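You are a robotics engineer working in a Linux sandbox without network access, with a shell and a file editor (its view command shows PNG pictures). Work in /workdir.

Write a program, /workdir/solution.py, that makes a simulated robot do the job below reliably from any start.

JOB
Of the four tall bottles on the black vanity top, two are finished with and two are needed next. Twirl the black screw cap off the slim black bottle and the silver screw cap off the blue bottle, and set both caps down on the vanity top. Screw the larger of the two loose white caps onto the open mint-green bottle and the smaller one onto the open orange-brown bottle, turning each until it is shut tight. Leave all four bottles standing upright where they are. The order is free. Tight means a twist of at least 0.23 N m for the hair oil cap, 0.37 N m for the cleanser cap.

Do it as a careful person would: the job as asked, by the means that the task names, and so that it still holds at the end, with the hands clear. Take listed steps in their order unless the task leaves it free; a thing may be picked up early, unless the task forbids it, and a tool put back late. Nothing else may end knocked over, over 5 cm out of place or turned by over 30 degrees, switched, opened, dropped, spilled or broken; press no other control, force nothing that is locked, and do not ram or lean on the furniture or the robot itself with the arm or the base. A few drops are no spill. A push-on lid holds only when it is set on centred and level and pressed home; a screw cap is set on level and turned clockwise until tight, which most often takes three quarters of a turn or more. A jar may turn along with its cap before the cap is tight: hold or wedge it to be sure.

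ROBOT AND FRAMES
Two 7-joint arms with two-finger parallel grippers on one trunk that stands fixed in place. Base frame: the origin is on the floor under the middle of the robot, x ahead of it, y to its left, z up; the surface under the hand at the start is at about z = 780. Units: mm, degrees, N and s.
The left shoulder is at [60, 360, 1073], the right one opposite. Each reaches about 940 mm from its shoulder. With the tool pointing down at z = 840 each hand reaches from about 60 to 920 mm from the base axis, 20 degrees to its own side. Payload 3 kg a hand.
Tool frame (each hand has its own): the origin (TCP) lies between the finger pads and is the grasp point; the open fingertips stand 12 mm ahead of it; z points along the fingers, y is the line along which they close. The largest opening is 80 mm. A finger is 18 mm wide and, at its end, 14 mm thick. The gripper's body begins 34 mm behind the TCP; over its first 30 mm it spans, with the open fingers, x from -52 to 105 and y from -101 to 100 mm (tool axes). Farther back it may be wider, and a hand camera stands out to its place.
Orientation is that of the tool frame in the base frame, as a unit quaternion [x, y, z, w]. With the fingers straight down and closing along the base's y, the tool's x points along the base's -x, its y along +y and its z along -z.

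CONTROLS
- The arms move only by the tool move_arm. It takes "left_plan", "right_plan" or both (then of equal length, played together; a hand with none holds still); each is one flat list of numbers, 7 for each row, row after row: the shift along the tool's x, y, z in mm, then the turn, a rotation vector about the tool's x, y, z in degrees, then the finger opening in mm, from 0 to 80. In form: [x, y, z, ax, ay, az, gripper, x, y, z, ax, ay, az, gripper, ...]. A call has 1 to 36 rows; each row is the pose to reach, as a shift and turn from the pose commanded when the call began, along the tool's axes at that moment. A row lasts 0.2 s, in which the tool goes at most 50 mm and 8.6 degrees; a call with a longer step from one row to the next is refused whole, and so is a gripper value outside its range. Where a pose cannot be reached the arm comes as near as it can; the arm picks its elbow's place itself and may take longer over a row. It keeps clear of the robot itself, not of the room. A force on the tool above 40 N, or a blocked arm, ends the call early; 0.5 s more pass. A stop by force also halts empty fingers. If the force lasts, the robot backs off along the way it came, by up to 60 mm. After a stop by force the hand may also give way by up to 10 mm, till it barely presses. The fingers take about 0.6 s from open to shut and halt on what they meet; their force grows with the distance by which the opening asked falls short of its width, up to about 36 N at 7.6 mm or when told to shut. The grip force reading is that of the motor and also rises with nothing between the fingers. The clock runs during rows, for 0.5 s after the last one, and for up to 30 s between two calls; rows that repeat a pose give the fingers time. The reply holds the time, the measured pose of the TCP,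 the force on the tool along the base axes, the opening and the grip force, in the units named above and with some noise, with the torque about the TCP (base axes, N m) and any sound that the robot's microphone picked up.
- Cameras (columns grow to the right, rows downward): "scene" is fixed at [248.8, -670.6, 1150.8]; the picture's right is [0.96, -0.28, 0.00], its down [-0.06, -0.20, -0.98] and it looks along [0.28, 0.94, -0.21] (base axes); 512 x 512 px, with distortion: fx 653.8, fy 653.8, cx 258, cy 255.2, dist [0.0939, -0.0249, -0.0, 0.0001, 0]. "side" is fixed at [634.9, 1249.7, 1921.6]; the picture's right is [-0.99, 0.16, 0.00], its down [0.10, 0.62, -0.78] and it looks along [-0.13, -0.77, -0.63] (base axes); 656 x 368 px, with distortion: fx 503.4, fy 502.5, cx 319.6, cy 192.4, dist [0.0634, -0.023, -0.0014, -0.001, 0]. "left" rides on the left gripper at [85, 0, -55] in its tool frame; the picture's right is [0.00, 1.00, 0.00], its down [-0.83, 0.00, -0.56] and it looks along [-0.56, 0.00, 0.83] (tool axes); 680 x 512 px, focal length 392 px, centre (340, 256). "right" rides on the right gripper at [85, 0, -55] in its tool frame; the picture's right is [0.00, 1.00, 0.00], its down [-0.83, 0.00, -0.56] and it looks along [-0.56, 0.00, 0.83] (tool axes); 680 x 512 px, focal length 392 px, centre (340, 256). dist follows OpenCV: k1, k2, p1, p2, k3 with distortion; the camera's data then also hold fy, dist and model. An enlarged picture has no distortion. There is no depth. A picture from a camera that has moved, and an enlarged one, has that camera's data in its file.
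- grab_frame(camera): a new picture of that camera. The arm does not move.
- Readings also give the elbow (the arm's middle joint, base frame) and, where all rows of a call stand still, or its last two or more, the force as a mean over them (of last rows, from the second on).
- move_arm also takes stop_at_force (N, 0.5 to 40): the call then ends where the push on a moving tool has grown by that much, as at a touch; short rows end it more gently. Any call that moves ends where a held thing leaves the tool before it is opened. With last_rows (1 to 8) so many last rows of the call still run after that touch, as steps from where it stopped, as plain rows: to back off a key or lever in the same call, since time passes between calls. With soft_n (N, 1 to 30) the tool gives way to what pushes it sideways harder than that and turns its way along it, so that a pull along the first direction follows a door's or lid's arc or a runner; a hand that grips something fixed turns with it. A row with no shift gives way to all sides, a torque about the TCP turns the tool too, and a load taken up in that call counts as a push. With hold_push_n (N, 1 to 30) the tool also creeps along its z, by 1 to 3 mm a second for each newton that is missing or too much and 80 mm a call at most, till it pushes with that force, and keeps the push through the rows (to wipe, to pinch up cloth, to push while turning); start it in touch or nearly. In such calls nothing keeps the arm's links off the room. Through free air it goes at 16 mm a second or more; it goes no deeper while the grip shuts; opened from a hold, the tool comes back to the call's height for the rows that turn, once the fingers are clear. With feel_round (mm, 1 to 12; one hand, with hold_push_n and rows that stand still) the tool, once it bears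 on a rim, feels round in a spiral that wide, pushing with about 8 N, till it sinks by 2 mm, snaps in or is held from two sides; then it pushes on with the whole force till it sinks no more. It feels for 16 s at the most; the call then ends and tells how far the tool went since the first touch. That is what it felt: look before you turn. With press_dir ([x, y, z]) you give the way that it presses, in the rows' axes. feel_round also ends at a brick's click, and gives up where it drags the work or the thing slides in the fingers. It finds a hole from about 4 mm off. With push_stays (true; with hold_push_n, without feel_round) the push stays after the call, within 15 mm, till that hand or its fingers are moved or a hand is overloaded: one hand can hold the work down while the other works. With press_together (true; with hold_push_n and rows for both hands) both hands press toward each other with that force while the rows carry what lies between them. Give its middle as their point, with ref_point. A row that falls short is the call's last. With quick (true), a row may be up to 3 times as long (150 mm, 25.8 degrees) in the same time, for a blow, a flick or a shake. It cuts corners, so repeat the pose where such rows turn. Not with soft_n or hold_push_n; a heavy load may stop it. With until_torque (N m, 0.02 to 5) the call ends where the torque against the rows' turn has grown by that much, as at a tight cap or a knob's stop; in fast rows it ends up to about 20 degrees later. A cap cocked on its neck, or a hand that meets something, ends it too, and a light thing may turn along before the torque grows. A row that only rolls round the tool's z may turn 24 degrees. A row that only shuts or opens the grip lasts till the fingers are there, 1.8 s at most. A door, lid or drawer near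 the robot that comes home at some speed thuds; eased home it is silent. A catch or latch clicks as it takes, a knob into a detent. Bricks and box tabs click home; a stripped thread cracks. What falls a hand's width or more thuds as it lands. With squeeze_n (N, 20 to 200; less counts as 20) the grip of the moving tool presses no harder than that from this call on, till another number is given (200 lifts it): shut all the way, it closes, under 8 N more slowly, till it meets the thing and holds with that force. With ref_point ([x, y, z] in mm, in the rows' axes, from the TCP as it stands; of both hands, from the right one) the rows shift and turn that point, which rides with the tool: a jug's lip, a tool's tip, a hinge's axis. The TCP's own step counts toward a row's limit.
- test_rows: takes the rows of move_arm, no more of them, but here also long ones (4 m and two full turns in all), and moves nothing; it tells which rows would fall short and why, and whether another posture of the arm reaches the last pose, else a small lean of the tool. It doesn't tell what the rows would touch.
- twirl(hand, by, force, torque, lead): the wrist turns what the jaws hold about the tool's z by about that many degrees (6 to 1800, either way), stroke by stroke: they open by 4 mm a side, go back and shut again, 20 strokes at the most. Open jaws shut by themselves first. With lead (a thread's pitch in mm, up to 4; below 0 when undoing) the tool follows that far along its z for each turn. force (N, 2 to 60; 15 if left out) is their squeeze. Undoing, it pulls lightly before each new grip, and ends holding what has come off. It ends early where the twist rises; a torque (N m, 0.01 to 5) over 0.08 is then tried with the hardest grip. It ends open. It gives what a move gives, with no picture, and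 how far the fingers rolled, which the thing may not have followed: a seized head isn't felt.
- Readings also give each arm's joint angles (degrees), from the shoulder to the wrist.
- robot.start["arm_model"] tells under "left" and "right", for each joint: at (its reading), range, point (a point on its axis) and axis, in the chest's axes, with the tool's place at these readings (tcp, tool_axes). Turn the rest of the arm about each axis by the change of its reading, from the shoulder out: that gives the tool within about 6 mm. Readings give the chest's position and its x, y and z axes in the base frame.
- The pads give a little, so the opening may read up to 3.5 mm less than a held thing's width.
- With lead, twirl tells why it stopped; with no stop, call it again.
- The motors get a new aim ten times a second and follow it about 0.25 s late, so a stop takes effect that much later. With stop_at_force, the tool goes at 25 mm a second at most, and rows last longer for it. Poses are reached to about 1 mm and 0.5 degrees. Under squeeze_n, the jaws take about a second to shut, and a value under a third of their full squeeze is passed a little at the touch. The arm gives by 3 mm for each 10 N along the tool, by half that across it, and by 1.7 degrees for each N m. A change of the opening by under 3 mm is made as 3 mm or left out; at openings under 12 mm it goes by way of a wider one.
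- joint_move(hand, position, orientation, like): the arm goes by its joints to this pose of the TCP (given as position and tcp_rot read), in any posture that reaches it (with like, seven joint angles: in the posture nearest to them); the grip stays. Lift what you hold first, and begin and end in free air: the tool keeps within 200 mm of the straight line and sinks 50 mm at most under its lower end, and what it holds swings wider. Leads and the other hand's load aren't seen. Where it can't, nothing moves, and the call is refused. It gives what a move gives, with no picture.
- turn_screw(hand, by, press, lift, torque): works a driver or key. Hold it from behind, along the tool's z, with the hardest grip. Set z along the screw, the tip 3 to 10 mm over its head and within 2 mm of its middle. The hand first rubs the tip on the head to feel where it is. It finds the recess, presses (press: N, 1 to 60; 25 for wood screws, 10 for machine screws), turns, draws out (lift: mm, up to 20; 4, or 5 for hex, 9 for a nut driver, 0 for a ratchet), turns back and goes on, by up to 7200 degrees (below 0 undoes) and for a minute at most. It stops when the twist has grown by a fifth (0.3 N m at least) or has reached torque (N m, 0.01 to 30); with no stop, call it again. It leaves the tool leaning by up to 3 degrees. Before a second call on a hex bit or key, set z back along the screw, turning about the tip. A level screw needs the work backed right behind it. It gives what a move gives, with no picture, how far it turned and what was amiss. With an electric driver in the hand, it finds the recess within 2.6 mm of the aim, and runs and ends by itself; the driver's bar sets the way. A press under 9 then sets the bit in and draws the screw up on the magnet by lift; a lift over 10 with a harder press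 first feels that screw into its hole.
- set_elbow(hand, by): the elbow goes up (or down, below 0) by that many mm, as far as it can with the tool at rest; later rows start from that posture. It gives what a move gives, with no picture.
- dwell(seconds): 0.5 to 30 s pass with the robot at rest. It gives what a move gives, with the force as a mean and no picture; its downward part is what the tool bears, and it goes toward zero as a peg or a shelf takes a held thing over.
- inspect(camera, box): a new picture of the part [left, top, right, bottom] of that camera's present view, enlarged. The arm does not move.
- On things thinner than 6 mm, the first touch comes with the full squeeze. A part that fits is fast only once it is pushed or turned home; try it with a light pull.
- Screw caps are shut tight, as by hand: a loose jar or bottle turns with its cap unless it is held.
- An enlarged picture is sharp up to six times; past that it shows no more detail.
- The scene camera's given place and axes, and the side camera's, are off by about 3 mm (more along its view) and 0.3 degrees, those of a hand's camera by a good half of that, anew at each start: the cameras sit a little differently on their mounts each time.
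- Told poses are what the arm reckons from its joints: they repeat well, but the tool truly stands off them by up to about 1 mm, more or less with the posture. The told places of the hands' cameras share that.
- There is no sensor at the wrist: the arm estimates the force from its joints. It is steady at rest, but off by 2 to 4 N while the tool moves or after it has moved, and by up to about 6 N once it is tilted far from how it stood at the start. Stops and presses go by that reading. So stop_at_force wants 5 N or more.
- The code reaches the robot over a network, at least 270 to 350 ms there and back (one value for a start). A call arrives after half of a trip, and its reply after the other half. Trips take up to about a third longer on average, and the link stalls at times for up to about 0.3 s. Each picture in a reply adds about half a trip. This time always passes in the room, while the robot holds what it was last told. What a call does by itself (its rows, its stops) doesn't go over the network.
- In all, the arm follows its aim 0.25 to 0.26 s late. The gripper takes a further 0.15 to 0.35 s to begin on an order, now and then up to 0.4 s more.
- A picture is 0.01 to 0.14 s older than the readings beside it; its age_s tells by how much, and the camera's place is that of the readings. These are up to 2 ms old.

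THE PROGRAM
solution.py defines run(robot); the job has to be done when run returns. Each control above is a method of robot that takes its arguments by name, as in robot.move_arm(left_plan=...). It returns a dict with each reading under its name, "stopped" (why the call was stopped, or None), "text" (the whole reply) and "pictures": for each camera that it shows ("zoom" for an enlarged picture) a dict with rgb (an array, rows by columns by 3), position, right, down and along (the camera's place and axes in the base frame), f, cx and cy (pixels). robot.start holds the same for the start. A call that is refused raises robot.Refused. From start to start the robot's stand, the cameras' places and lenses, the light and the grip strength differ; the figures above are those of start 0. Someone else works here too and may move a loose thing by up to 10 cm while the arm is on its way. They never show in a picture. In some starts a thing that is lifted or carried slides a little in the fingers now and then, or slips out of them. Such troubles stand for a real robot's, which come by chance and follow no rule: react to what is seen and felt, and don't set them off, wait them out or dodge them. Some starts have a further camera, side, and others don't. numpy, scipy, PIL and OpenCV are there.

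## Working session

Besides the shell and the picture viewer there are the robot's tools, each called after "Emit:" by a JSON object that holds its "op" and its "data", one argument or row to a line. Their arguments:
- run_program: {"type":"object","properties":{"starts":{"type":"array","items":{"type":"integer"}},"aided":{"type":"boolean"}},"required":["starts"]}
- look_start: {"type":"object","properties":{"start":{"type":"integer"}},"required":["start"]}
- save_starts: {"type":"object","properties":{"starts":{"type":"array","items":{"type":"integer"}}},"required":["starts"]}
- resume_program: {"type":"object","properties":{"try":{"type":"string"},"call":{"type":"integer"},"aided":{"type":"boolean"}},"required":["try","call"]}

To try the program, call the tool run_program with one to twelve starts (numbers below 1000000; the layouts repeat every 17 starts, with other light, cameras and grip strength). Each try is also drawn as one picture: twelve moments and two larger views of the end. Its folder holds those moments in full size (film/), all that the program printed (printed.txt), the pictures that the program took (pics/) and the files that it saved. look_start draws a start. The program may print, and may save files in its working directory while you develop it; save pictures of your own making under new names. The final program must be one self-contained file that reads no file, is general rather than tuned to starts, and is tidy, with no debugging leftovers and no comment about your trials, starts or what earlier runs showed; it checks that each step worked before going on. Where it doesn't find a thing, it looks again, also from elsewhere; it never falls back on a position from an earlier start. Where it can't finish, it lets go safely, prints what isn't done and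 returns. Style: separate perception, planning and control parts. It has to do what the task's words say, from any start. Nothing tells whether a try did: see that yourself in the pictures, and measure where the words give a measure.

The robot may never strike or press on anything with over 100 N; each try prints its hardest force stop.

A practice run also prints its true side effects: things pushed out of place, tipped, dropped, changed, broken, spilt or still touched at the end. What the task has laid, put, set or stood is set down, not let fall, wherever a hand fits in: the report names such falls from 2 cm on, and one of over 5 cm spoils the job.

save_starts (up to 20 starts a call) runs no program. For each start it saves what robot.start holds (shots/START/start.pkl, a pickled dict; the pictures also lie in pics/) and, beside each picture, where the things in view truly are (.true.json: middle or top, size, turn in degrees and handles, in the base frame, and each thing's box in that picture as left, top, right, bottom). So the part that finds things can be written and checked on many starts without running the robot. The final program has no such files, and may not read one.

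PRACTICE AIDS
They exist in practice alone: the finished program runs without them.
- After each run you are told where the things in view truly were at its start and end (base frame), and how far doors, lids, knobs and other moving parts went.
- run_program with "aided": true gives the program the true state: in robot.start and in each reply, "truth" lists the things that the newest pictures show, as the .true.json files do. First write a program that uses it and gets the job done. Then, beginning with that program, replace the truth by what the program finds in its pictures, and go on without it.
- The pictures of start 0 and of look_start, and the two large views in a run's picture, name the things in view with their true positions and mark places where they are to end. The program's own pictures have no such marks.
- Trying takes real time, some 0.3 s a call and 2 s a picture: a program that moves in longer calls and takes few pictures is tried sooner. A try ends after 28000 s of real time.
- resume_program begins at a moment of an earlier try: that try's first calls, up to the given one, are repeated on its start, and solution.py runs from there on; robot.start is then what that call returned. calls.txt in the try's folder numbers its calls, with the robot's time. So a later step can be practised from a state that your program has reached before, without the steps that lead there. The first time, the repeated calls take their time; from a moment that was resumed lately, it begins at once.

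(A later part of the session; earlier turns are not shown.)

Emit:
{"op": "run_program", "data": {
  "starts": [8749,9872,10995,12118,13241,14364]
}}

```text
start 8749: the program ran to its end; ended at 526 s after 233 calls; force stops 0; side effects: none; picture: runs/029_start8749/film.png
truly, at the start (base frame, mm): styling gel bottle middle [593.0, 182.0, 861.0], turned -89.0 degrees; toner bottle middle [595.0, 52.0, 851.0], turned -89.0 degrees; cleanser bottle middle [597.0, -78.0, 863.0], turned -89.0 degrees; hair oil bottle middle [599.0, -208.0, 856.0], turned -89.0 degrees; styling gel cap middle [593.0, 182.0, 932.0], turned -89.0 degrees; toner cap middle [595.0, 52.0, 914.0], turned -89.0 degrees; potted succulent middle [796.0, -390.0, 880.0], turned -89.0 degrees; lily hair clip middle [892.0, -465.0, 1105.0], turned -132.0 degrees; buffing brush middle [809.0, 388.0, 1224.0], turned -89.0 degrees; trinket box lid middle [846.0, 378.0, 1029.0], turned to -0.0 degrees (shut 0.0, open 95.0); cherry lip oil cap middle [837.0, -246.0, 848.0], turned -89.0 degrees; lemon lip oil cap middle [839.0, -286.0, 847.0], turned -89.0 degrees; rose hair clip middle [817.0, -541.0, 1163.0], turned -132.0 degrees; coral lip oil cap middle [853.0, -228.0, 861.0], turned -89.0 degrees; brow pencil cap middle [836.0, 420.0, 1063.0], turned -89.0 degrees; claw clip jaw middle [849.0, -514.0, 1020.0], turned to -0.0 degrees (shut 0.0, open 38.0)
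truly, at the end (base frame, mm): styling gel bottle middle [593.0, 182.0, 861.0], turned -89.0 degrees; toner bottle middle [595.0, 53.0, 851.0], turned -89.0 degrees; cleanser bottle middle [597.0, -78.0, 863.0], turned -90.0 degrees; hair oil bottle middle [599.0, -208.0, 856.0], turned -90.0 degrees; hair oil cap middle [599.0, -208.0, 924.0], turned 149.0 degrees; buffing brush middle [809.0, 388.0, 1224.0], turned -89.0 degrees; cleanser cap middle [597.0, -78.0, 937.0], turned 162.0 degrees; liner brush middle [809.0, 426.0, 1223.0], turned -89.0 degrees; brush holder middle [845.0, 392.0, 1183.0], turned -89.0 degrees; brow pencil cap middle [836.0, 420.0, 1063.0], turned -89.0 degrees; powder brush middle [834.0, 357.0, 1232.0], turned -89.0 degrees; trinket box lid middle [846.0, 378.0, 1029.0], turned to -0.0 degrees (shut 0.0, open 95.0); eyeshadow brush middle [833.0, 429.0, 1238.0], turned -89.0 degrees; lip gloss cap middle [854.0, 428.0, 1069.0], turned -89.0 degrees; blush brush middle [858.0, 378.0, 1228.0], turned -89.0 degrees; styling gel cap middle [505.0, 181.0, 797.0], turned -119.0 degrees
truly, parts that move: trinket box lid turns from 0 (shut) to 95 (open) degrees: -0 at the start, -0 to -0 on the way, -0 at the end; claw clip jaw turns from 0 (shut) to 38 (open) degrees: -0 at the start, -0 to -0 on the way, -0 at the end; claw clip jaw turns from 0 (shut) to 38 (open) degrees: -0 at the start, -0 to -0 on the way, -0 at the end; claw clip jaw turns from 0 (shut) to 38 (open) degrees: -0 at the start, -0 to -0 on the way, -0 at the end; mirror power key slides from 0 (shut) to 2 (open) mm: -0 at the start, -0 to -0 on the way, -0 at the end; mirror dimmer key slides from 0 (shut) to 2 (open) mm: -0 at the start, -0 to -0 on the way, -0 at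 the end; mirror colour key slides from 0 (shut) to 2 (open) mm: -0 at the start, -0 to -0 on the way, -0 at the end; wide vanity drawer slides from 0 (shut) to 281 (open) mm: 24 at the start, 24 to 24 on the way, 24 at the end
The large white cap bore a twist of 0.46 N m.
The small white cap bore a twist of 0.42 N m.
Done: two bottles uncapped, two shut tight.

start 9872: the program ran to its end; ended at 534 s after 226 calls; force stops 0; side effects: none; picture: runs/029_start9872/film.png
truly, at the start (base frame, mm): styling gel bottle middle [610.0, 173.0, 861.0], turned -88.0 degrees; toner bottle middle [614.0, 43.0, 851.0], turned -88.0 degrees; cleanser bottle middle [617.0, -87.0, 863.0], turned -88.0 degrees; hair oil bottle middle [621.0, -217.0, 856.0], turned -88.0 degrees; styling gel cap middle [610.0, 173.0, 932.0], turned -88.0 degrees; toner cap middle [614.0, 43.0, 914.0], turned -88.0 degrees; hair oil cap middle [531.0, -221.0, 793.0], turned -88.0 degrees; cleanser cap middle [527.0, -91.0, 799.0], turned -88.0 degrees; buffing brush middle [822.0, 383.0, 1224.0], turned -88.0 degrees; powder brush middle [847.0, 352.0, 1232.0], turned -88.0 degrees; trinket box lid middle [859.0, 372.0, 1029.0], turned to -0.0 degrees (shut 0.0, open 95.0); liner brush middle [821.0, 420.0, 1223.0], turned -88.0 degrees; brush holder middle [858.0, 386.0, 1183.0], turned -88.0 degrees; brow pencil cap middle [848.0, 414.0, 1063.0], turned -88.0 degrees; trinket box middle [859.0, 372.0, 996.0], turned -88.0 degrees; serum cap middle [824.0, 350.0, 906.0], turned -88.0 degrees
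truly, at the end (base frame, mm): styling gel bottle middle [609.0, 173.0, 861.0], turned -88.0 degrees; toner bottle middle [614.0, 43.0, 851.0], turned -88.0 degrees; cleanser bottle middle [618.0, -88.0, 863.0], turned -89.0 degrees; hair oil bottle middle [622.0, -217.0, 856.0], turned -88.0 degrees; hair oil cap middle [622.0, -217.0, 924.0], turned 159.0 degrees; cleanser cap middle [618.0, -88.0, 937.0], turned 159.0 degrees; buffing brush middle [822.0, 383.0, 1224.0], turned -88.0 degrees; liner brush middle [821.0, 420.0, 1223.0], turned -88.0 degrees; brow pencil cap middle [848.0, 414.0, 1063.0], turned -88.0 degrees; brush holder middle [858.0, 386.0, 1183.0], turned -88.0 degrees; powder brush middle [847.0, 352.0, 1232.0], turned -88.0 degrees; trinket box lid middle [859.0, 372.0, 1029.0], turned to -0.0 degrees (shut 0.0, open 95.0); eyeshadow brush middle [845.0, 424.0, 1238.0], turned -88.0 degrees; styling gel cap middle [519.0, 170.0, 797.0], turned -118.0 degrees; lip gloss cap middle [866.0, 423.0, 1069.0], turned -88.0 degrees; eye pencil middle [828.0, 495.0, 1026.0], turned -88.0 degrees
truly, parts that move: trinket box lid turns from 0 (shut) to 95 (open) degrees: -0 at the start, -0 to -0 on the way, -0 at the end; end vanity drawer slides from 0 (shut) to 281 (open) mm: 0 at the start, 0 to 0 on the way, 0 at the end; claw clip jaw turns from 0 (shut) to 38 (open) degrees: -0 at the start, -0 to -0 on the way, -0 at the end; mirror power key slides from 0 (shut) to 2 (open) mm: -0 at the start, -0 to -0 on the way, -0 at the end; mirror dimmer key slides from 0 (shut) to 2 (open) mm: -0 at the start, -0 to -0 on the way, -0 at the end; mirror colour key slides from 0 (shut) to 2 (open) mm: -0 at the start, -0 to -0 on the way, -0 at the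 end; wide vanity drawer slides from 0 (shut) to 281 (open) mm: 24 at the start, 24 to 24 on the way, 24 at the end; contour palette lid turns from 0 (shut) to 130 (open) degrees: -0 at the start, -0 to -0 on the way, -0 at the end
The large white cap bore a twist of 0.58 N m.
The small white cap bore a twist of 0.38 N m.
Done: two bottles uncapped, two shut tight.

start 10995: the program ran to its end; ended at 517 s after 216 calls; force stops 0; side effects: none; picture: runs/029_start10995/film.png
truly, at the start (base frame, mm): styling gel bottle middle [590.0, 227.0, 861.0], turned -88.0 degrees; toner bottle middle [595.0, 97.0, 851.0], turned -88.0 degrees; cleanser bottle middle [599.0, -33.0, 863.0], turned -88.0 degrees; hair oil bottle middle [603.0, -163.0, 856.0], turned -88.0 degrees; styling gel cap middle [590.0, 227.0, 932.0], turned -88.0 degrees; potted succulent middle [804.0, -341.0, 880.0], turned -88.0 degrees; buffing brush middle [802.0, 437.0, 1224.0], turned -88.0 degrees; powder brush middle [827.0, 407.0, 1232.0], turned -88.0 degrees; toner cap middle [595.0, 97.0, 914.0], turned -88.0 degrees; cherry lip oil cap middle [842.0, -197.0, 848.0], turned -88.0 degrees; coral lip oil cap middle [858.0, -178.0, 861.0], turned -88.0 degrees; lemon lip oil cap middle [845.0, -237.0, 847.0], turned -88.0 degrees; liner brush middle [801.0, 475.0, 1223.0], turned -88.0 degrees; brush holder middle [838.0, 441.0, 1183.0], turned -88.0 degrees; hair oil cap middle [514.0, -167.0, 793.0], turned -88.0 degrees; cherry lip oil bottle middle [842.0, -197.0, 825.0], turned -88.0 degrees
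truly, at the end (base frame, mm): styling gel bottle middle [591.0, 226.0, 861.0], turned -88.0 degrees; toner bottle middle [594.0, 97.0, 851.0], turned -88.0 degrees; cleanser bottle middle [599.0, -33.0, 863.0], turned -88.0 degrees; hair oil bottle middle [603.0, -163.0, 856.0], turned -88.0 degrees; hair oil cap middle [603.0, -163.0, 924.0], turned 157.0 degrees; buffing brush middle [802.0, 437.0, 1224.0], turned -88.0 degrees; liner brush middle [801.0, 475.0, 1223.0], turned -88.0 degrees; powder brush middle [827.0, 407.0, 1232.0], turned -88.0 degrees; styling gel cap middle [503.0, 225.0, 797.0], turned -119.0 degrees; brush holder middle [838.0, 441.0, 1183.0], turned -88.0 degrees; brow pencil cap middle [828.0, 469.0, 1063.0], turned -88.0 degrees; trinket box lid middle [839.0, 427.0, 1029.0], turned to -0.0 degrees (shut 0.0, open 95.0); cleanser cap middle [599.0, -33.0, 937.0], turned 161.0 degrees; eyeshadow brush middle [825.0, 479.0, 1238.0], turned -88.0 degrees; blush brush middle [851.0, 428.0, 1228.0], turned -88.0 degrees; trinket box middle [839.0, 427.0, 996.0], turned -88.0 degrees
truly, parts that move: trinket box lid turns from 0 (shut) to 95 (open) degrees: -0 at the start, -0 to -0 on the way, -0 at the end; mirror dimmer key slides from 0 (shut) to 2 (open) mm: -0 at the start, -0 to -0 on the way, -0 at the end; mirror power key slides from 0 (shut) to 2 (open) mm: -0 at the start, -0 to -0 on the way, -0 at the end; mirror colour key slides from 0 (shut) to 2 (open) mm: -0 at the start, -0 to -0 on the way, -0 at the end; wide vanity drawer slides from 0 (shut) to 281 (open) mm: 24 at the start, 24 to 24 on the way, 24 at the end; contour palette lid turns from 0 (shut) to 130 (open) degrees: -0 at the start, -0 to -0 on the way,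 -0 at the end; end vanity drawer slides from 0 (shut) to 281 (open) mm: 0 at the start, 0 to 0 on the way, 0 at the end; blush palette lid turns from 0 (shut) to 130 (open) degrees: -0 at the start, -0 to -0 on the way, -0 at the end
The large white cap bore a twist of 0.54 N m.
The small white cap bore a twist of 0.40 N m.
Done: two bottles uncapped, two shut tight.

start 12118: the program ran to its end; ended at 553 s after 243 calls; force stops 0; side effects: none; picture: runs/029_start12118/film.png
truly, at the start (base frame, mm): styling gel bottle middle [586.0, 263.0, 861.0], turned -85.0 degrees; toner bottle middle [598.0, 134.0, 851.0], turned -85.0 degrees; cleanser bottle middle [610.0, 4.0, 863.0], turned -85.0 degrees; hair oil bottle middle [622.0, -125.0, 856.0], turned -85.0 degrees; styling gel cap middle [586.0, 263.0, 932.0], turned -85.0 degrees; toner cap middle [598.0, 134.0, 914.0], turned -85.0 degrees; hair oil cap middle [533.0, -134.0, 793.0], turned -85.0 degrees; cleanser cap middle [521.0, -5.0, 799.0], turned -85.0 degrees; potted succulent middle [834.0, -290.0, 880.0], turned -85.0 degrees; trinket box lid middle [821.0, 479.0, 1029.0], turned to -0.0 degrees (shut 0.0, open 95.0); trinket box middle [821.0, 479.0, 996.0], turned -85.0 degrees; cherry lip oil cap middle [862.0, -144.0, 848.0], turned -85.0 degrees; lemon lip oil cap middle [868.0, -184.0, 847.0], turned -85.0 degrees; coral lip oil cap middle [878.0, -125.0, 861.0], turned -85.0 degrees; rose hair clip middle [867.0, -440.0, 1163.0], turned -128.0 degrees; glass plate middle [641.0, 68.0, 782.0], turned -83.0 degrees
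truly, at the end (base frame, mm): styling gel bottle middle [586.0, 263.0, 861.0], turned -85.0 degrees; toner bottle middle [598.0, 134.0, 851.0], turned -84.0 degrees; cleanser bottle middle [610.0, 4.0, 863.0], turned -86.0 degrees; hair oil bottle middle [622.0, -124.0, 856.0], turned -85.0 degrees; hair oil cap middle [622.0, -124.0, 924.0], turned 160.0 degrees; styling gel cap middle [496.0, 252.0, 797.0], turned -124.0 degrees; dahlia hair clip middle [790.0, -539.0, 1074.0], turned -128.0 degrees; lily hair clip middle [771.0, -569.0, 1193.0], turned -128.0 degrees; dahlia hair clip middle [490.0, -437.0, 796.0], turned -128.0 degrees; lily hair clip middle [840.0, -481.0, 1095.0], turned -128.0 degrees; claw clip jaw middle [750.0, -601.0, 1139.0], turned to -0.0 degrees (shut 0.0, open 38.0); rose hair clip middle [867.0, -440.0, 1163.0], turned -128.0 degrees; mini claw clip middle [827.0, -505.0, 1177.0], turned -128.0 degrees; setting spray cap middle [514.0, -611.0, 909.0], turned -128.0 degrees; claw clip middle [740.0, -605.0, 1120.0], turned -128.0 degrees; trinket box middle [821.0, 479.0, 996.0], turned -85.0 degrees
truly, parts that move: trinket box lid turns from 0 (shut) to 95 (open) degrees: -0 at the start, -0 to -0 on the way, -0 at the end; claw clip jaw turns from 0 (shut) to 38 (open) degrees: -0 at the start, -0 to -0 on the way, -0 at the end; mirror power key slides from 0 (shut) to 2 (open) mm: -0 at the start, -0 to -0 on the way, -0 at the end; mirror dimmer key slides from 0 (shut) to 2 (open) mm: -0 at the start, -0 to -0 on the way, -0 at the end; mirror colour key slides from 0 (shut) to 2 (open) mm: -0 at the start, -0 to -0 on the way, -0 at the end; wide vanity drawer slides from 0 (shut) to 281 (open) mm: 24 at the start, 24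 to 24 on the way, 24 at the end; contour palette lid turns from 0 (shut) to 130 (open) degrees: -0 at the start, -0 to -0 on the way, -0 at the end; end vanity drawer slides from 0 (shut) to 281 (open) mm: 0 at the start, 0 to 0 on the way, 0 at the end
The large white cap bore a twist of 0.55 N m.
The small white cap bore a twist of 0.38 N m.
Done: two bottles uncapped, two shut tight.

start 13241: the program ran to its end; ended at 503 s after 217 calls; force stops 0; side effects: none; picture: runs/029_start13241/film.png
truly, at the start (base frame, mm): styling gel bottle middle [597.0, 244.0, 861.0], turned -86.0 degrees; toner bottle middle [605.0, 115.0, 851.0], turned -86.0 degrees; cleanser bottle middle [614.0, -15.0, 863.0], turned -86.0 degrees; hair oil bottle middle [622.0, -145.0, 856.0], turned -86.0 degrees; styling gel cap middle [597.0, 244.0, 932.0], turned -86.0 degrees; toner cap middle [605.0, 115.0, 914.0], turned -86.0 degrees; hair oil cap middle [532.0, -152.0, 793.0], turned -86.0 degrees; cleanser cap middle [524.0, -22.0, 799.0], turned -86.0 degrees; potted succulent middle [829.0, -316.0, 880.0], turned -86.0 degrees; rose hair clip middle [857.0, -467.0, 1163.0], turned -129.0 degrees; dahlia hair clip middle [480.0, -453.0, 796.0], turned -129.0 degrees; lily hair clip middle [829.0, -507.0, 1095.0], turned -129.0 degrees; brush holder middle [838.0, 466.0, 1183.0], turned -86.0 degrees; mini claw clip middle [863.0, -473.0, 1088.0], turned -129.0 degrees; lily hair clip middle [852.0, -483.0, 1042.0], turned -129.0 degrees; mini claw clip middle [893.0, -437.0, 1118.0], turned -129.0 degrees
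truly, at the end (base frame, mm): styling gel bottle middle [597.0, 245.0, 861.0], turned -86.0 degrees; toner bottle middle [605.0, 115.0, 851.0], turned -86.0 degrees; cleanser bottle middle [614.0, -15.0, 863.0], turned -86.0 degrees; hair oil bottle middle [622.0, -144.0, 856.0], turned -86.0 degrees; hair oil cap middle [622.0, -144.0, 924.0], turned 173.0 degrees; buffing brush middle [801.0, 461.0, 1224.0], turned -86.0 degrees; styling gel cap middle [509.0, 239.0, 797.0], turned -120.0 degrees; liner brush middle [799.0, 499.0, 1223.0], turned -86.0 degrees; brush holder middle [838.0, 466.0, 1183.0], turned -86.0 degrees; dahlia hair clip middle [777.0, -563.0, 1074.0], turned -129.0 degrees; dahlia hair clip middle [480.0, -453.0, 796.0], turned -129.0 degrees; trinket box lid middle [839.0, 452.0, 1029.0], turned to -0.0 degrees (shut 0.0, open 95.0); lily hair clip middle [829.0, -507.0, 1095.0], turned -129.0 degrees; rose hair clip middle [857.0, -467.0, 1163.0], turned -129.0 degrees; mini claw clip middle [815.0, -530.0, 1177.0], turned -129.0 degrees; cleanser cap middle [614.0, -15.0, 937.0], turned 163.0 degrees
truly, parts that move: trinket box lid turns from 0 (shut) to 95 (open) degrees: -0 at the start, -0 to -0 on the way, -0 at the end; mirror power key slides from 0 (shut) to 2 (open) mm: -0 at the start, -0 to -0 on the way, -0 at the end; mirror dimmer key slides from 0 (shut) to 2 (open) mm: -0 at the start, -0 to -0 on the way, -0 at the end; mirror colour key slides from 0 (shut) to 2 (open) mm: -0 at the start, -0 to -0 on the way, -0 at the end; wide vanity drawer slides from 0 (shut) to 281 (open) mm: 24 at the start, 24 to 24 on the way, 24 at the end; contour palette lid turns from 0 (shut) to 130 (open) degrees: -0 at the start,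 -0 to -0 on the way, -0 at the end; end vanity drawer slides from 0 (shut) to 281 (open) mm: 0 at the start, 0 to 0 on the way, 0 at the end; blush palette lid turns from 0 (shut) to 130 (open) degrees: -0 at the start, -0 to -0 on the way, -0 at the end
The large white cap bore a twist of 0.60 N m.
The small white cap bore a twist of 0.37 N m.
Done: two bottles uncapped, two shut tight.

start 14364: the program ran to its end; ended at 562 s after 247 calls; force stops 0; side effects: none; picture: runs/029_start14364/film.png
truly, at the start (base frame, mm): styling gel bottle middle [647.0, 172.0, 861.0], turned -94.0 degrees; toner bottle middle [639.0, 42.0, 851.0], turned -94.0 degrees; cleanser bottle middle [631.0, -87.0, 863.0], turned -94.0 degrees; hair oil bottle middle [623.0, -217.0, 856.0], turned -94.0 degrees; styling gel cap middle [647.0, 172.0, 932.0], turned -94.0 degrees; buffing brush middle [878.0, 361.0, 1224.0], turned -94.0 degrees; toner cap middle [639.0, 42.0, 914.0], turned -94.0 degrees; powder brush middle [900.0, 329.0, 1232.0], turned -94.0 degrees; brush holder middle [914.0, 362.0, 1183.0], turned -94.0 degrees; liner brush middle [880.0, 399.0, 1223.0], turned -94.0 degrees; trinket box lid middle [913.0, 348.0, 1029.0], turned to -0.0 degrees (shut 0.0, open 95.0); brow pencil cap middle [907.0, 390.0, 1063.0], turned -94.0 degrees; trinket box middle [913.0, 348.0, 996.0], turned -94.0 degrees; blush brush middle [926.0, 348.0, 1228.0], turned -94.0 degrees; serum cap middle [877.0, 328.0, 906.0], turned -94.0 degrees; brow brush middle [929.0, 397.0, 1224.0], turned -94.0 degrees
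truly, at the end (base frame, mm): styling gel bottle middle [647.0, 172.0, 861.0], turned -94.0 degrees; toner bottle middle [639.0, 43.0, 851.0], turned -93.0 degrees; cleanser bottle middle [631.0, -87.0, 863.0], turned -94.0 degrees; hair oil bottle middle [623.0, -217.0, 856.0], turned -94.0 degrees; hair oil cap middle [623.0, -217.0, 924.0], turned 154.0 degrees; cleanser cap middle [631.0, -87.0, 937.0], turned 156.0 degrees; styling gel cap middle [559.0, 177.0, 797.0], turned -132.0 degrees; buffing brush middle [878.0, 361.0, 1224.0], turned -94.0 degrees; liner brush middle [880.0, 399.0, 1223.0], turned -94.0 degrees; rose hair clip middle [815.0, -566.0, 1163.0], turned -137.0 degrees; lily hair clip middle [782.0, -603.0, 1095.0], turned -137.0 degrees; potted succulent middle [806.0, -413.0, 880.0], turned -94.0 degrees; dahlia hair clip middle [443.0, -505.0, 796.0], turned -137.0 degrees; dahlia hair clip middle [723.0, -652.0, 1074.0], turned -137.0 degrees; mini claw clip middle [765.0, -624.0, 1177.0], turned -137.0 degrees; lily hair clip middle [808.0, -582.0, 1042.0], turned -137.0 degrees
truly, parts that move: trinket box lid turns from 0 (shut) to 95 (open) degrees: -0 at the start, -0 to -0 on the way, -0 at the end; claw clip jaw turns from 0 (shut) to 38 (open) degrees: -0 at the start, -0 to -0 on the way, -0 at the end; mirror power key slides from 0 (shut) to 2 (open) mm: -0 at the start, -0 to -0 on the way, -0 at the end; mirror dimmer key slides from 0 (shut) to 2 (open) mm: -0 at the start, -0 to -0 on the way, -0 at the end; mirror colour key slides from 0 (shut) to 2 (open) mm: -0 at the start, -0 to -0 on the way, -0 at the end; wide vanity drawer slides from 0 (shut) to 281 (open) mm: 24 at the start, 24 to 24 on the way, 24 at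 the end; contour palette lid turns from 0 (shut) to 130 (open) degrees: -0 at the start, -0 to -0 on the way, -0 at the end; end vanity drawer slides from 0 (shut) to 281 (open) mm: 0 at the start, 0 to 0 on the way, 0 at the end
The large white cap bore a twist of 0.47 N m.
The small white cap bore a twist of 0.41 N m.
Done: two bottles uncapped, two shut tight.
```

View /workdir/runs/029_start12118/film.png

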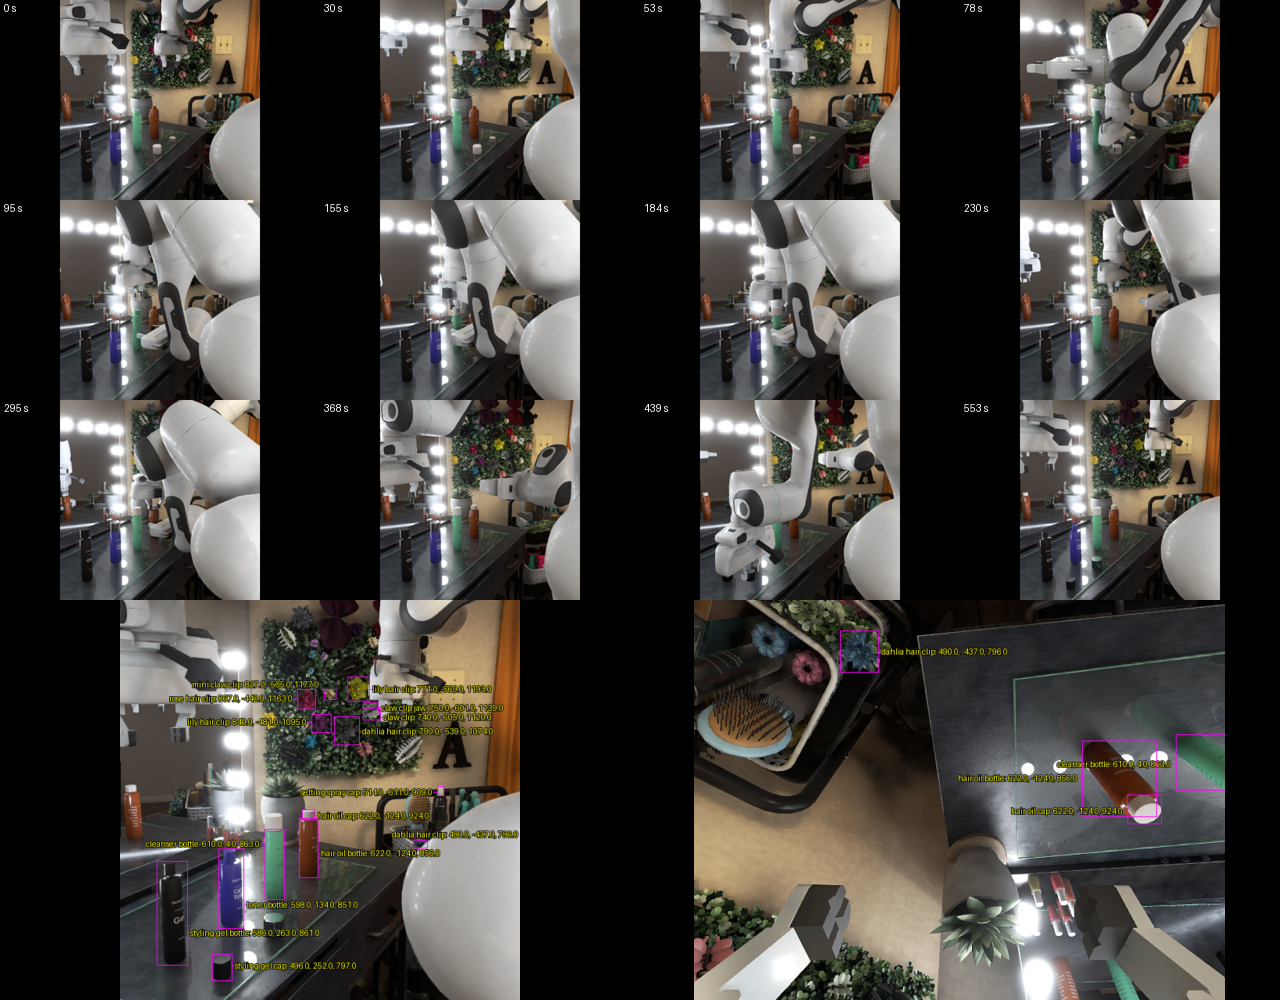

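```bash
cd /workdir && ls runs/029_start12118/film; ls runs/029_start12118/pics | tail -8; cat mont.py
```

```text
00_0s.png
01_30s.png
02_53s.png
03_78s.png
04_95s.png
05_155s.png
06_184s.png
07_230s.png
08_295s.png
09_368s.png
10_439s.png
11_553s.png
250_left.json
250_left.png
271_left.json
271_left.png
278_left.json
278_left.png
279_right.json
279_right.png
import sys,cv2,numpy as np
def mont(files,out,cols,w):
    ims=[]
    for f in files:
        im=cv2.imread(f)
        if im is None: im=np.zeros((300,400,3),np.uint8)
        im=cv2.resize(im,(w,int(w*im.shape[0]/im.shape[1])),interpolation=cv2.INTER_AREA)
        cv2.putText(im,f[-28:],(3,14),cv2.FONT_HERSHEY_SIMPLEX,0.45,(0,255,255),1)
        ims.append(im)
    h=max(i.shape[0] for i in ims)
    ims=[np.vstack([i,np.zeros((h-i.shape[0],w,3),np.uint8)]) for i in ims]
    while len(ims)%cols: ims.append(np.zeros_like(ims[0]))
    cv2.imwrite(out,np.vstack([np.hstack(ims[i:i+cols]) for i in range(0,len(ims),cols)]))
if __name__=='__main__':
    mont(sys.argv[4:],sys.argv[1],int(sys.argv[2]),int(sys.argv[3]))
```

```bash
cd /workdir && mkdir -p v && python3 mont.py v/endl.png 4 480 $(for d in runs/028_start* runs/029_start*; do ls $d/pics/*left.png | tail -1; done) && python3 mont.py v/ends.png 4 480 $(for d in runs/028_start* runs/029_start*; do ls $d/film/*.png | tail -1; done)
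```

```text
(no output)
```

View /workdir/v/endl.png

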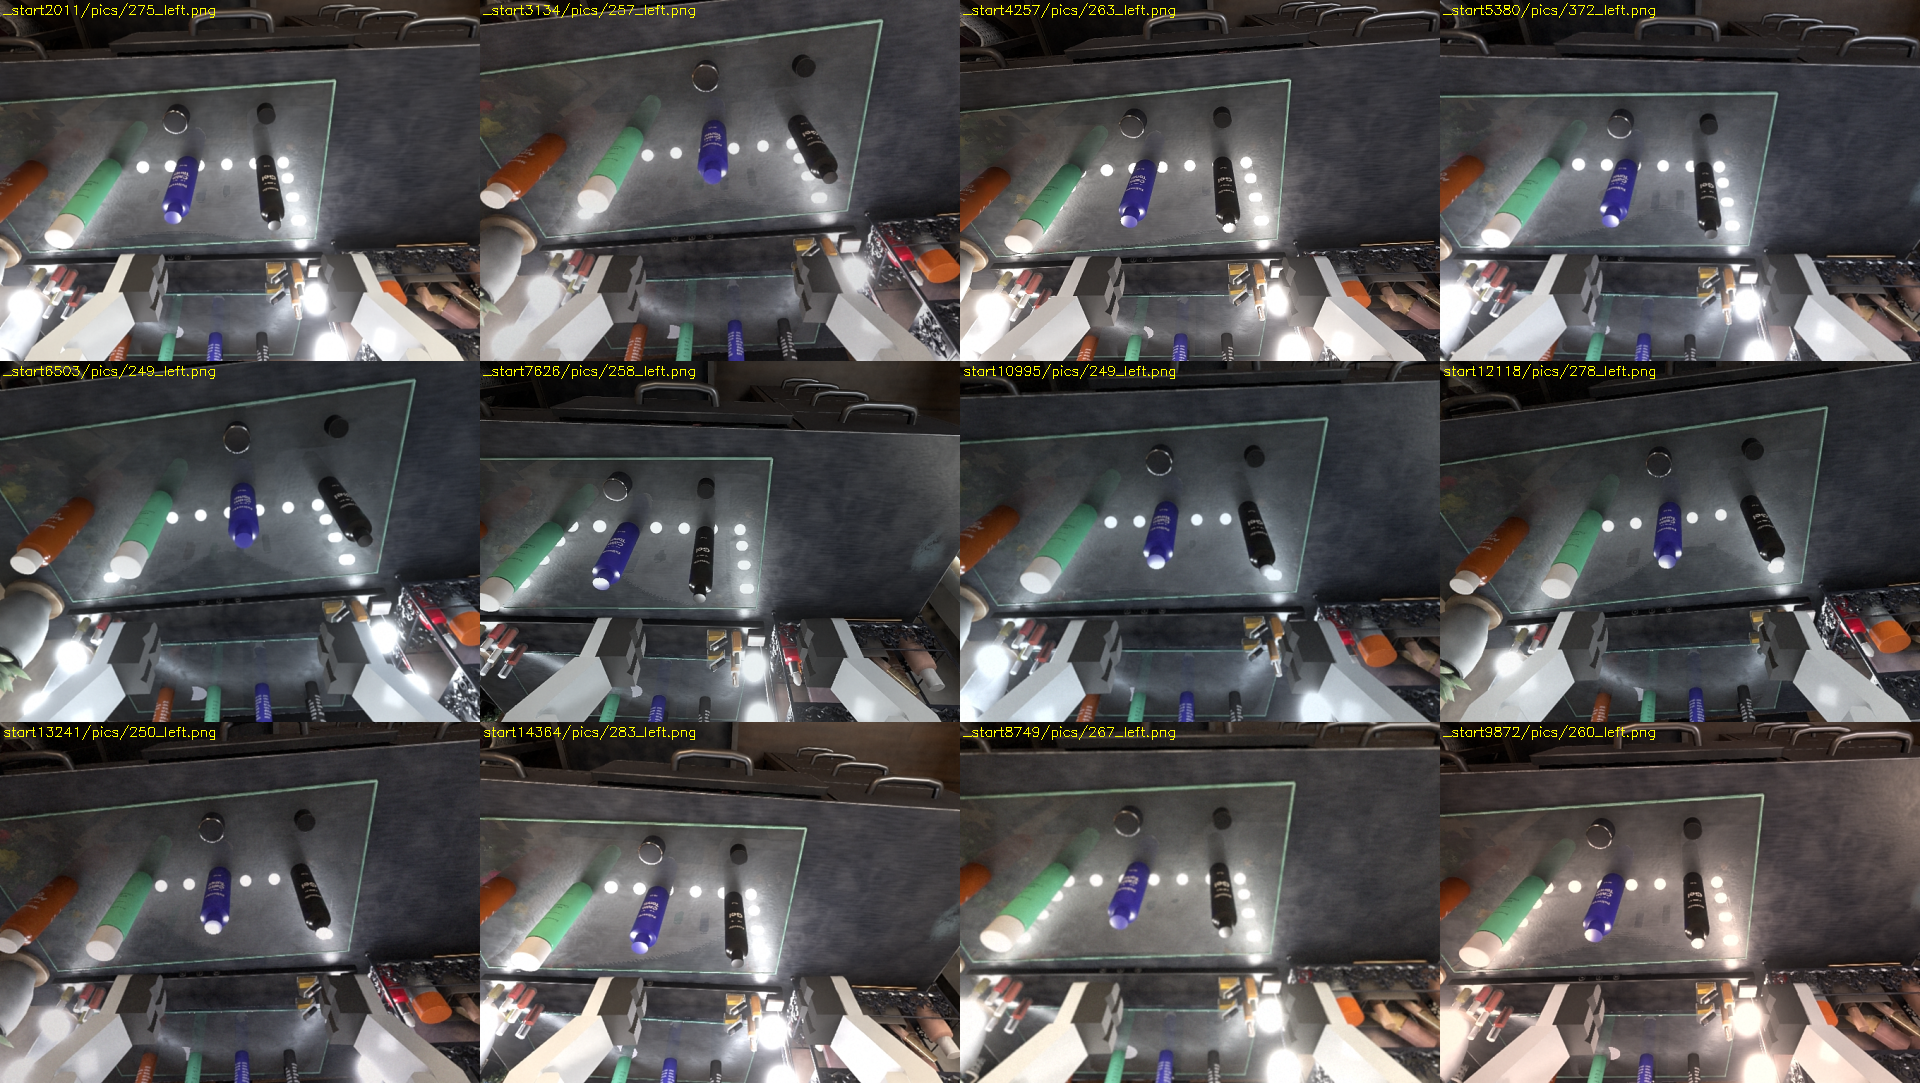

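View /workdir/v/ends.png

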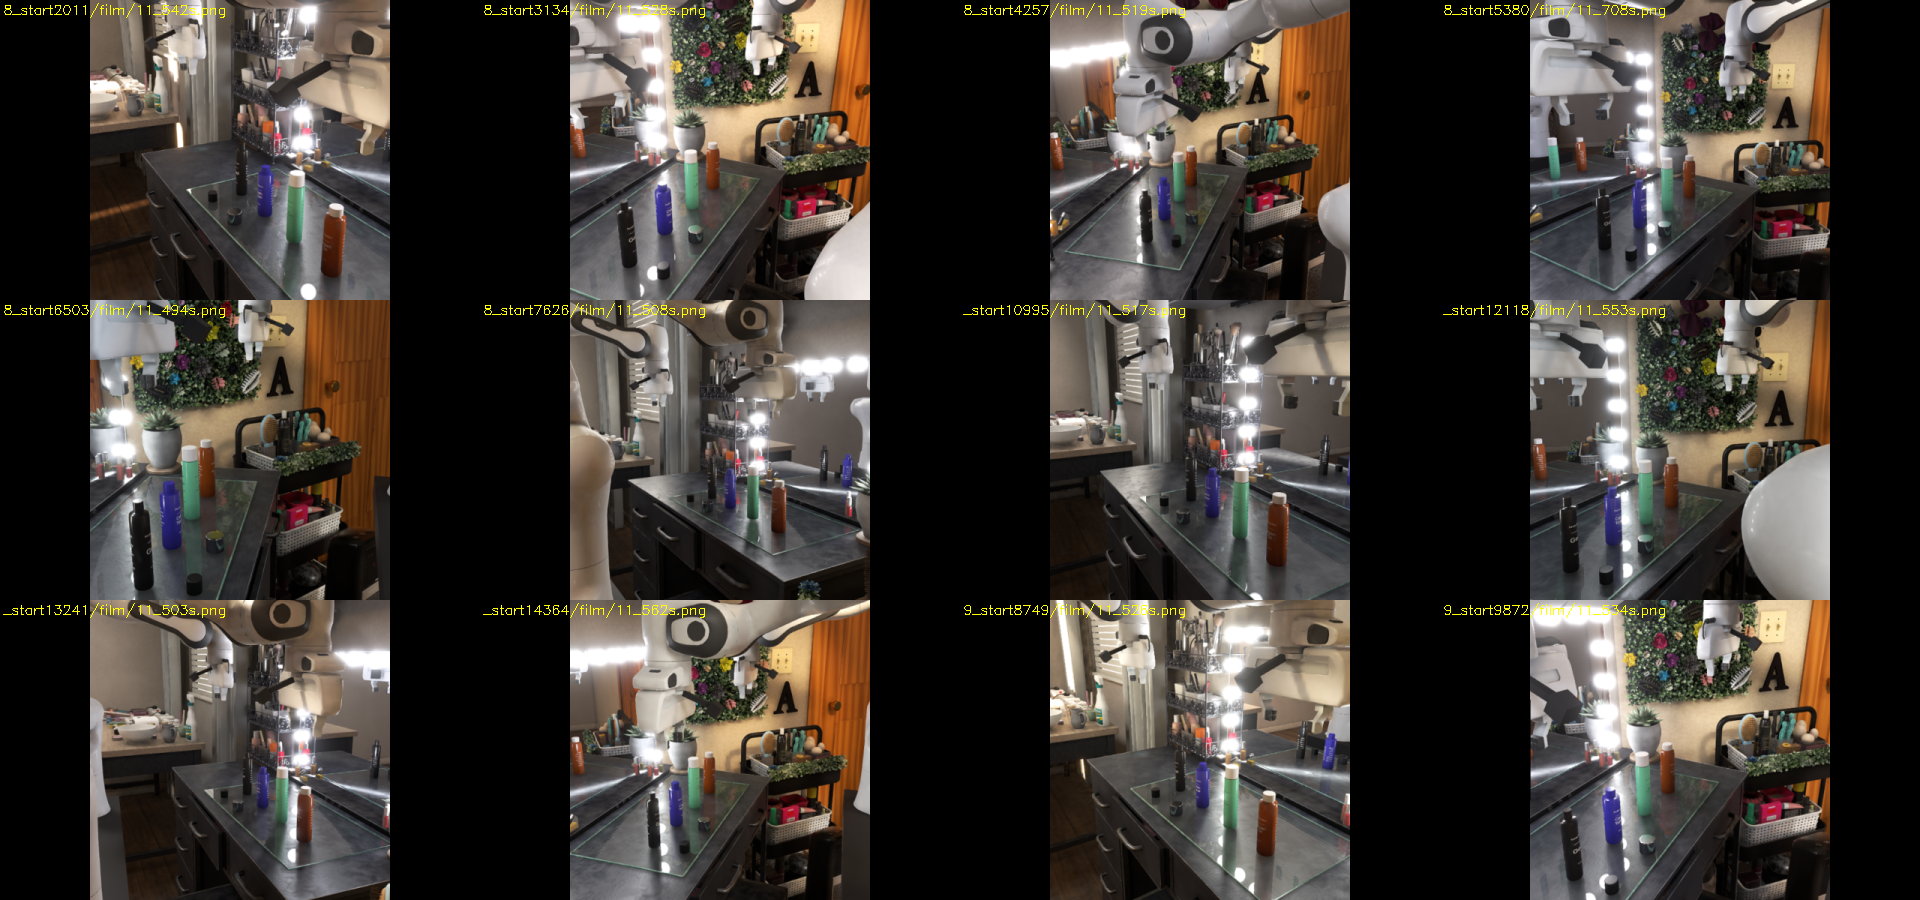

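```bash
cd /workdir && grep -nE "open\(|imwrite|pickle|truth|\.save|DEBUG|log\(|start [0-9]|trial|TODO" solution.py; sed -n 1,140p solution.py
```

```text
197:                value = np.log(self.rgb.min(2) + 15) / 0.3
199:                value = -np.log(self.rgb.max(2) + 10) / 0.3
201:                value = np.log(self.rgb + 15) / 0.35
319:    def trace(trial):
320:        origin, axis = pose_of(trial[:-1])
322:        return [((pixels + trial[-1] * normals)[0], normals[0], lengths[0]) for pixels, normals, lengths in outlines]
776:    def open(self, width):
942:            holder.open(80)
988:            top.open(pick_opening(cap))
1013:        top.open(pick_opening(cap))
1057:            top.open(turning_opening(cap))
1069:        top.open(turning_opening(bottle.cap))
1080:        top.open(turning_opening(bottle.cap))
1190:            top.open(top.opening + 10)
1230:                top.open(pick_opening(self.held.cap))
"""Uncap two bottles on a vanity top and screw the loose white caps onto two others.

One hand holds a bottle from the front while the other works on its cap from above.
The parts are: things, perception, planning, control, and the job itself.
Units are mm, degrees, N and N m; places are in the robot's base frame.
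"""
import copy
from dataclasses import dataclass

import cv2
import numpy as np
from scipy.spatial.transform import Rotation

UP = np.array([0.0, 0.0, 1.0])
HANDS = ("left", "right")


class Setback(Exception):
    """A step did not work out, so the job has to look again."""


# ------------------------------------------------------------------ things

TOP_Z = 785.0  # the glass plate that covers the vanity top
WORK_MIDDLE, WORK_HALF = (590.0, 0.0), (240.0, 460.0)  # the part of the top that both arms reach
CHAMFER = 1.0  # of the caps' tops and the bottles' shoulders
ROOM_IN_FRONT = 88.0  # a cap this far in front of the row of bottles still stands well on the plate
ROOM_BEHIND = 175.0  # farther behind the row of bottles stand the mirror and other things


@dataclass(frozen=True)
class Cap:
    name: str
    colour: str
    radius: float
    height: float


@dataclass(frozen=True)
class Bottle:
    """Heights are above the foot; cap_rim is that of the cap's lower rim when it is shut."""
    name: str
    colour: str
    radius: float
    shoulder: float
    neck_radius: float
    neck_foot: float
    height: float
    cap: Cap
    cap_rim: float
    twist: float = 0.0  # the least twist that counts as tight


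BLACK = Bottle("black bottle", "black", 15.5, 131, 7.8, 134, 152, Cap("black cap", "black", 12.9, 25), 135)
BLUE = Bottle("blue bottle", "blue", 18.5, 112, 10.5, 114, 132, Cap("silver cap", "silver", 17.5, 30), 114)
GREEN = Bottle("green bottle", "green", 17.7, 137, 10.0, 138, 156, Cap("large white cap", "white", 16.5, 28), 138, 0.37)
ORANGE = Bottle("orange bottle", "orange", 20.0, 126, 8.1, 130, 142, Cap("small white cap", "white", 13.5, 16.2), 131, 0.23)
TO_CLOSE = (GREEN, ORANGE)
TO_OPEN = (BLACK, BLUE)
BOTTLES = TO_OPEN + TO_CLOSE


def unit(v):
    return v / np.maximum(np.linalg.norm(v, axis=-1, keepdims=True), 1e-9)


def at_height(place, z):
    return np.array([place[0], place[1], z], float)


def heading(yaw):
    """The level unit vector (or vectors) at this angle from the base's x."""
    yaw = np.radians(yaw)
    return np.stack([np.cos(yaw), np.sin(yaw), np.zeros_like(yaw)], -1)


def gap(a, b):
    """The level distance between two places."""
    return float(np.hypot(a[0] - b[0], a[1] - b[1]))


# -------------------------------------------------------------- perception

SEEN = 0.5  # a thing counts as seen when this share of its outline shows
SURE = 0.6  # from this share on it is not sought elsewhere
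GLIMPSED = 0.3  # enough for a thing that a hand is known to hold
HELD_MARGIN = 7.0  # a held thing hides this much of each pad


@dataclass(frozen=True)
class Part:
    """A cylinder of a thing, from low to high along the thing's axis; a disc where the two are equal.

    The cue tells its edge from the ground: a colour, or "plain" for an edge that may be light or dark.
    """
    cue: str
    radius: float
    low: float
    high: float
    low_rim: bool = True
    high_rim: bool = True


def cap_shape(cap, middle=0.0, by_colour=True):
    """A cap with its middle at this height, its closed face toward the axis' end."""
    low, high = middle - cap.height / 2, middle + cap.height / 2 - CHAMFER
    return [Part("plain", cap.radius, low, high),
            Part("white" if by_colour and cap.colour == "white" else "plain", cap.radius - CHAMFER / 3, high, high)]


def head_shape(bottle, capped):
    """The cap on a bottle, or its bare neck, about the bottle's foot."""
    if capped:
        return cap_shape(bottle.cap, bottle.cap_rim + bottle.cap.height / 2)
    return [Part("plain", bottle.neck_radius, bottle.neck_foot + 2, bottle.height, low_rim=False),
            Part("plain", bottle.neck_radius, bottle.height, bottle.height)]


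def top_shape(bottle, capped):
    """What is seen of a held bottle from above."""
    if capped:
        return head_shape(bottle, capped)
    return [Part("plain", bottle.radius, bottle.shoulder - 35, bottle.shoulder - 10, low_rim=False, high_rim=False),
            Part("plain", bottle.radius - CHAMFER, bottle.shoulder, bottle.shoulder, low_rim=False),
            Part("plain", bottle.neck_radius, bottle.height, bottle.height)]


def body_shape(bottle):
    return [Part(bottle.colour, bottle.radius, 1, bottle.shoulder - 3, high_rim=False)]


def bottle_shape(bottle, capped):
    """A bottle about its foot."""
    return body_shape(bottle) + head_shape(bottle, capped)[:1]


class View:
    """A hand camera's picture, with what the hand's own fingers hide left out."""

    def __init__(self, picture, tcp, axes, opening, mount):
```

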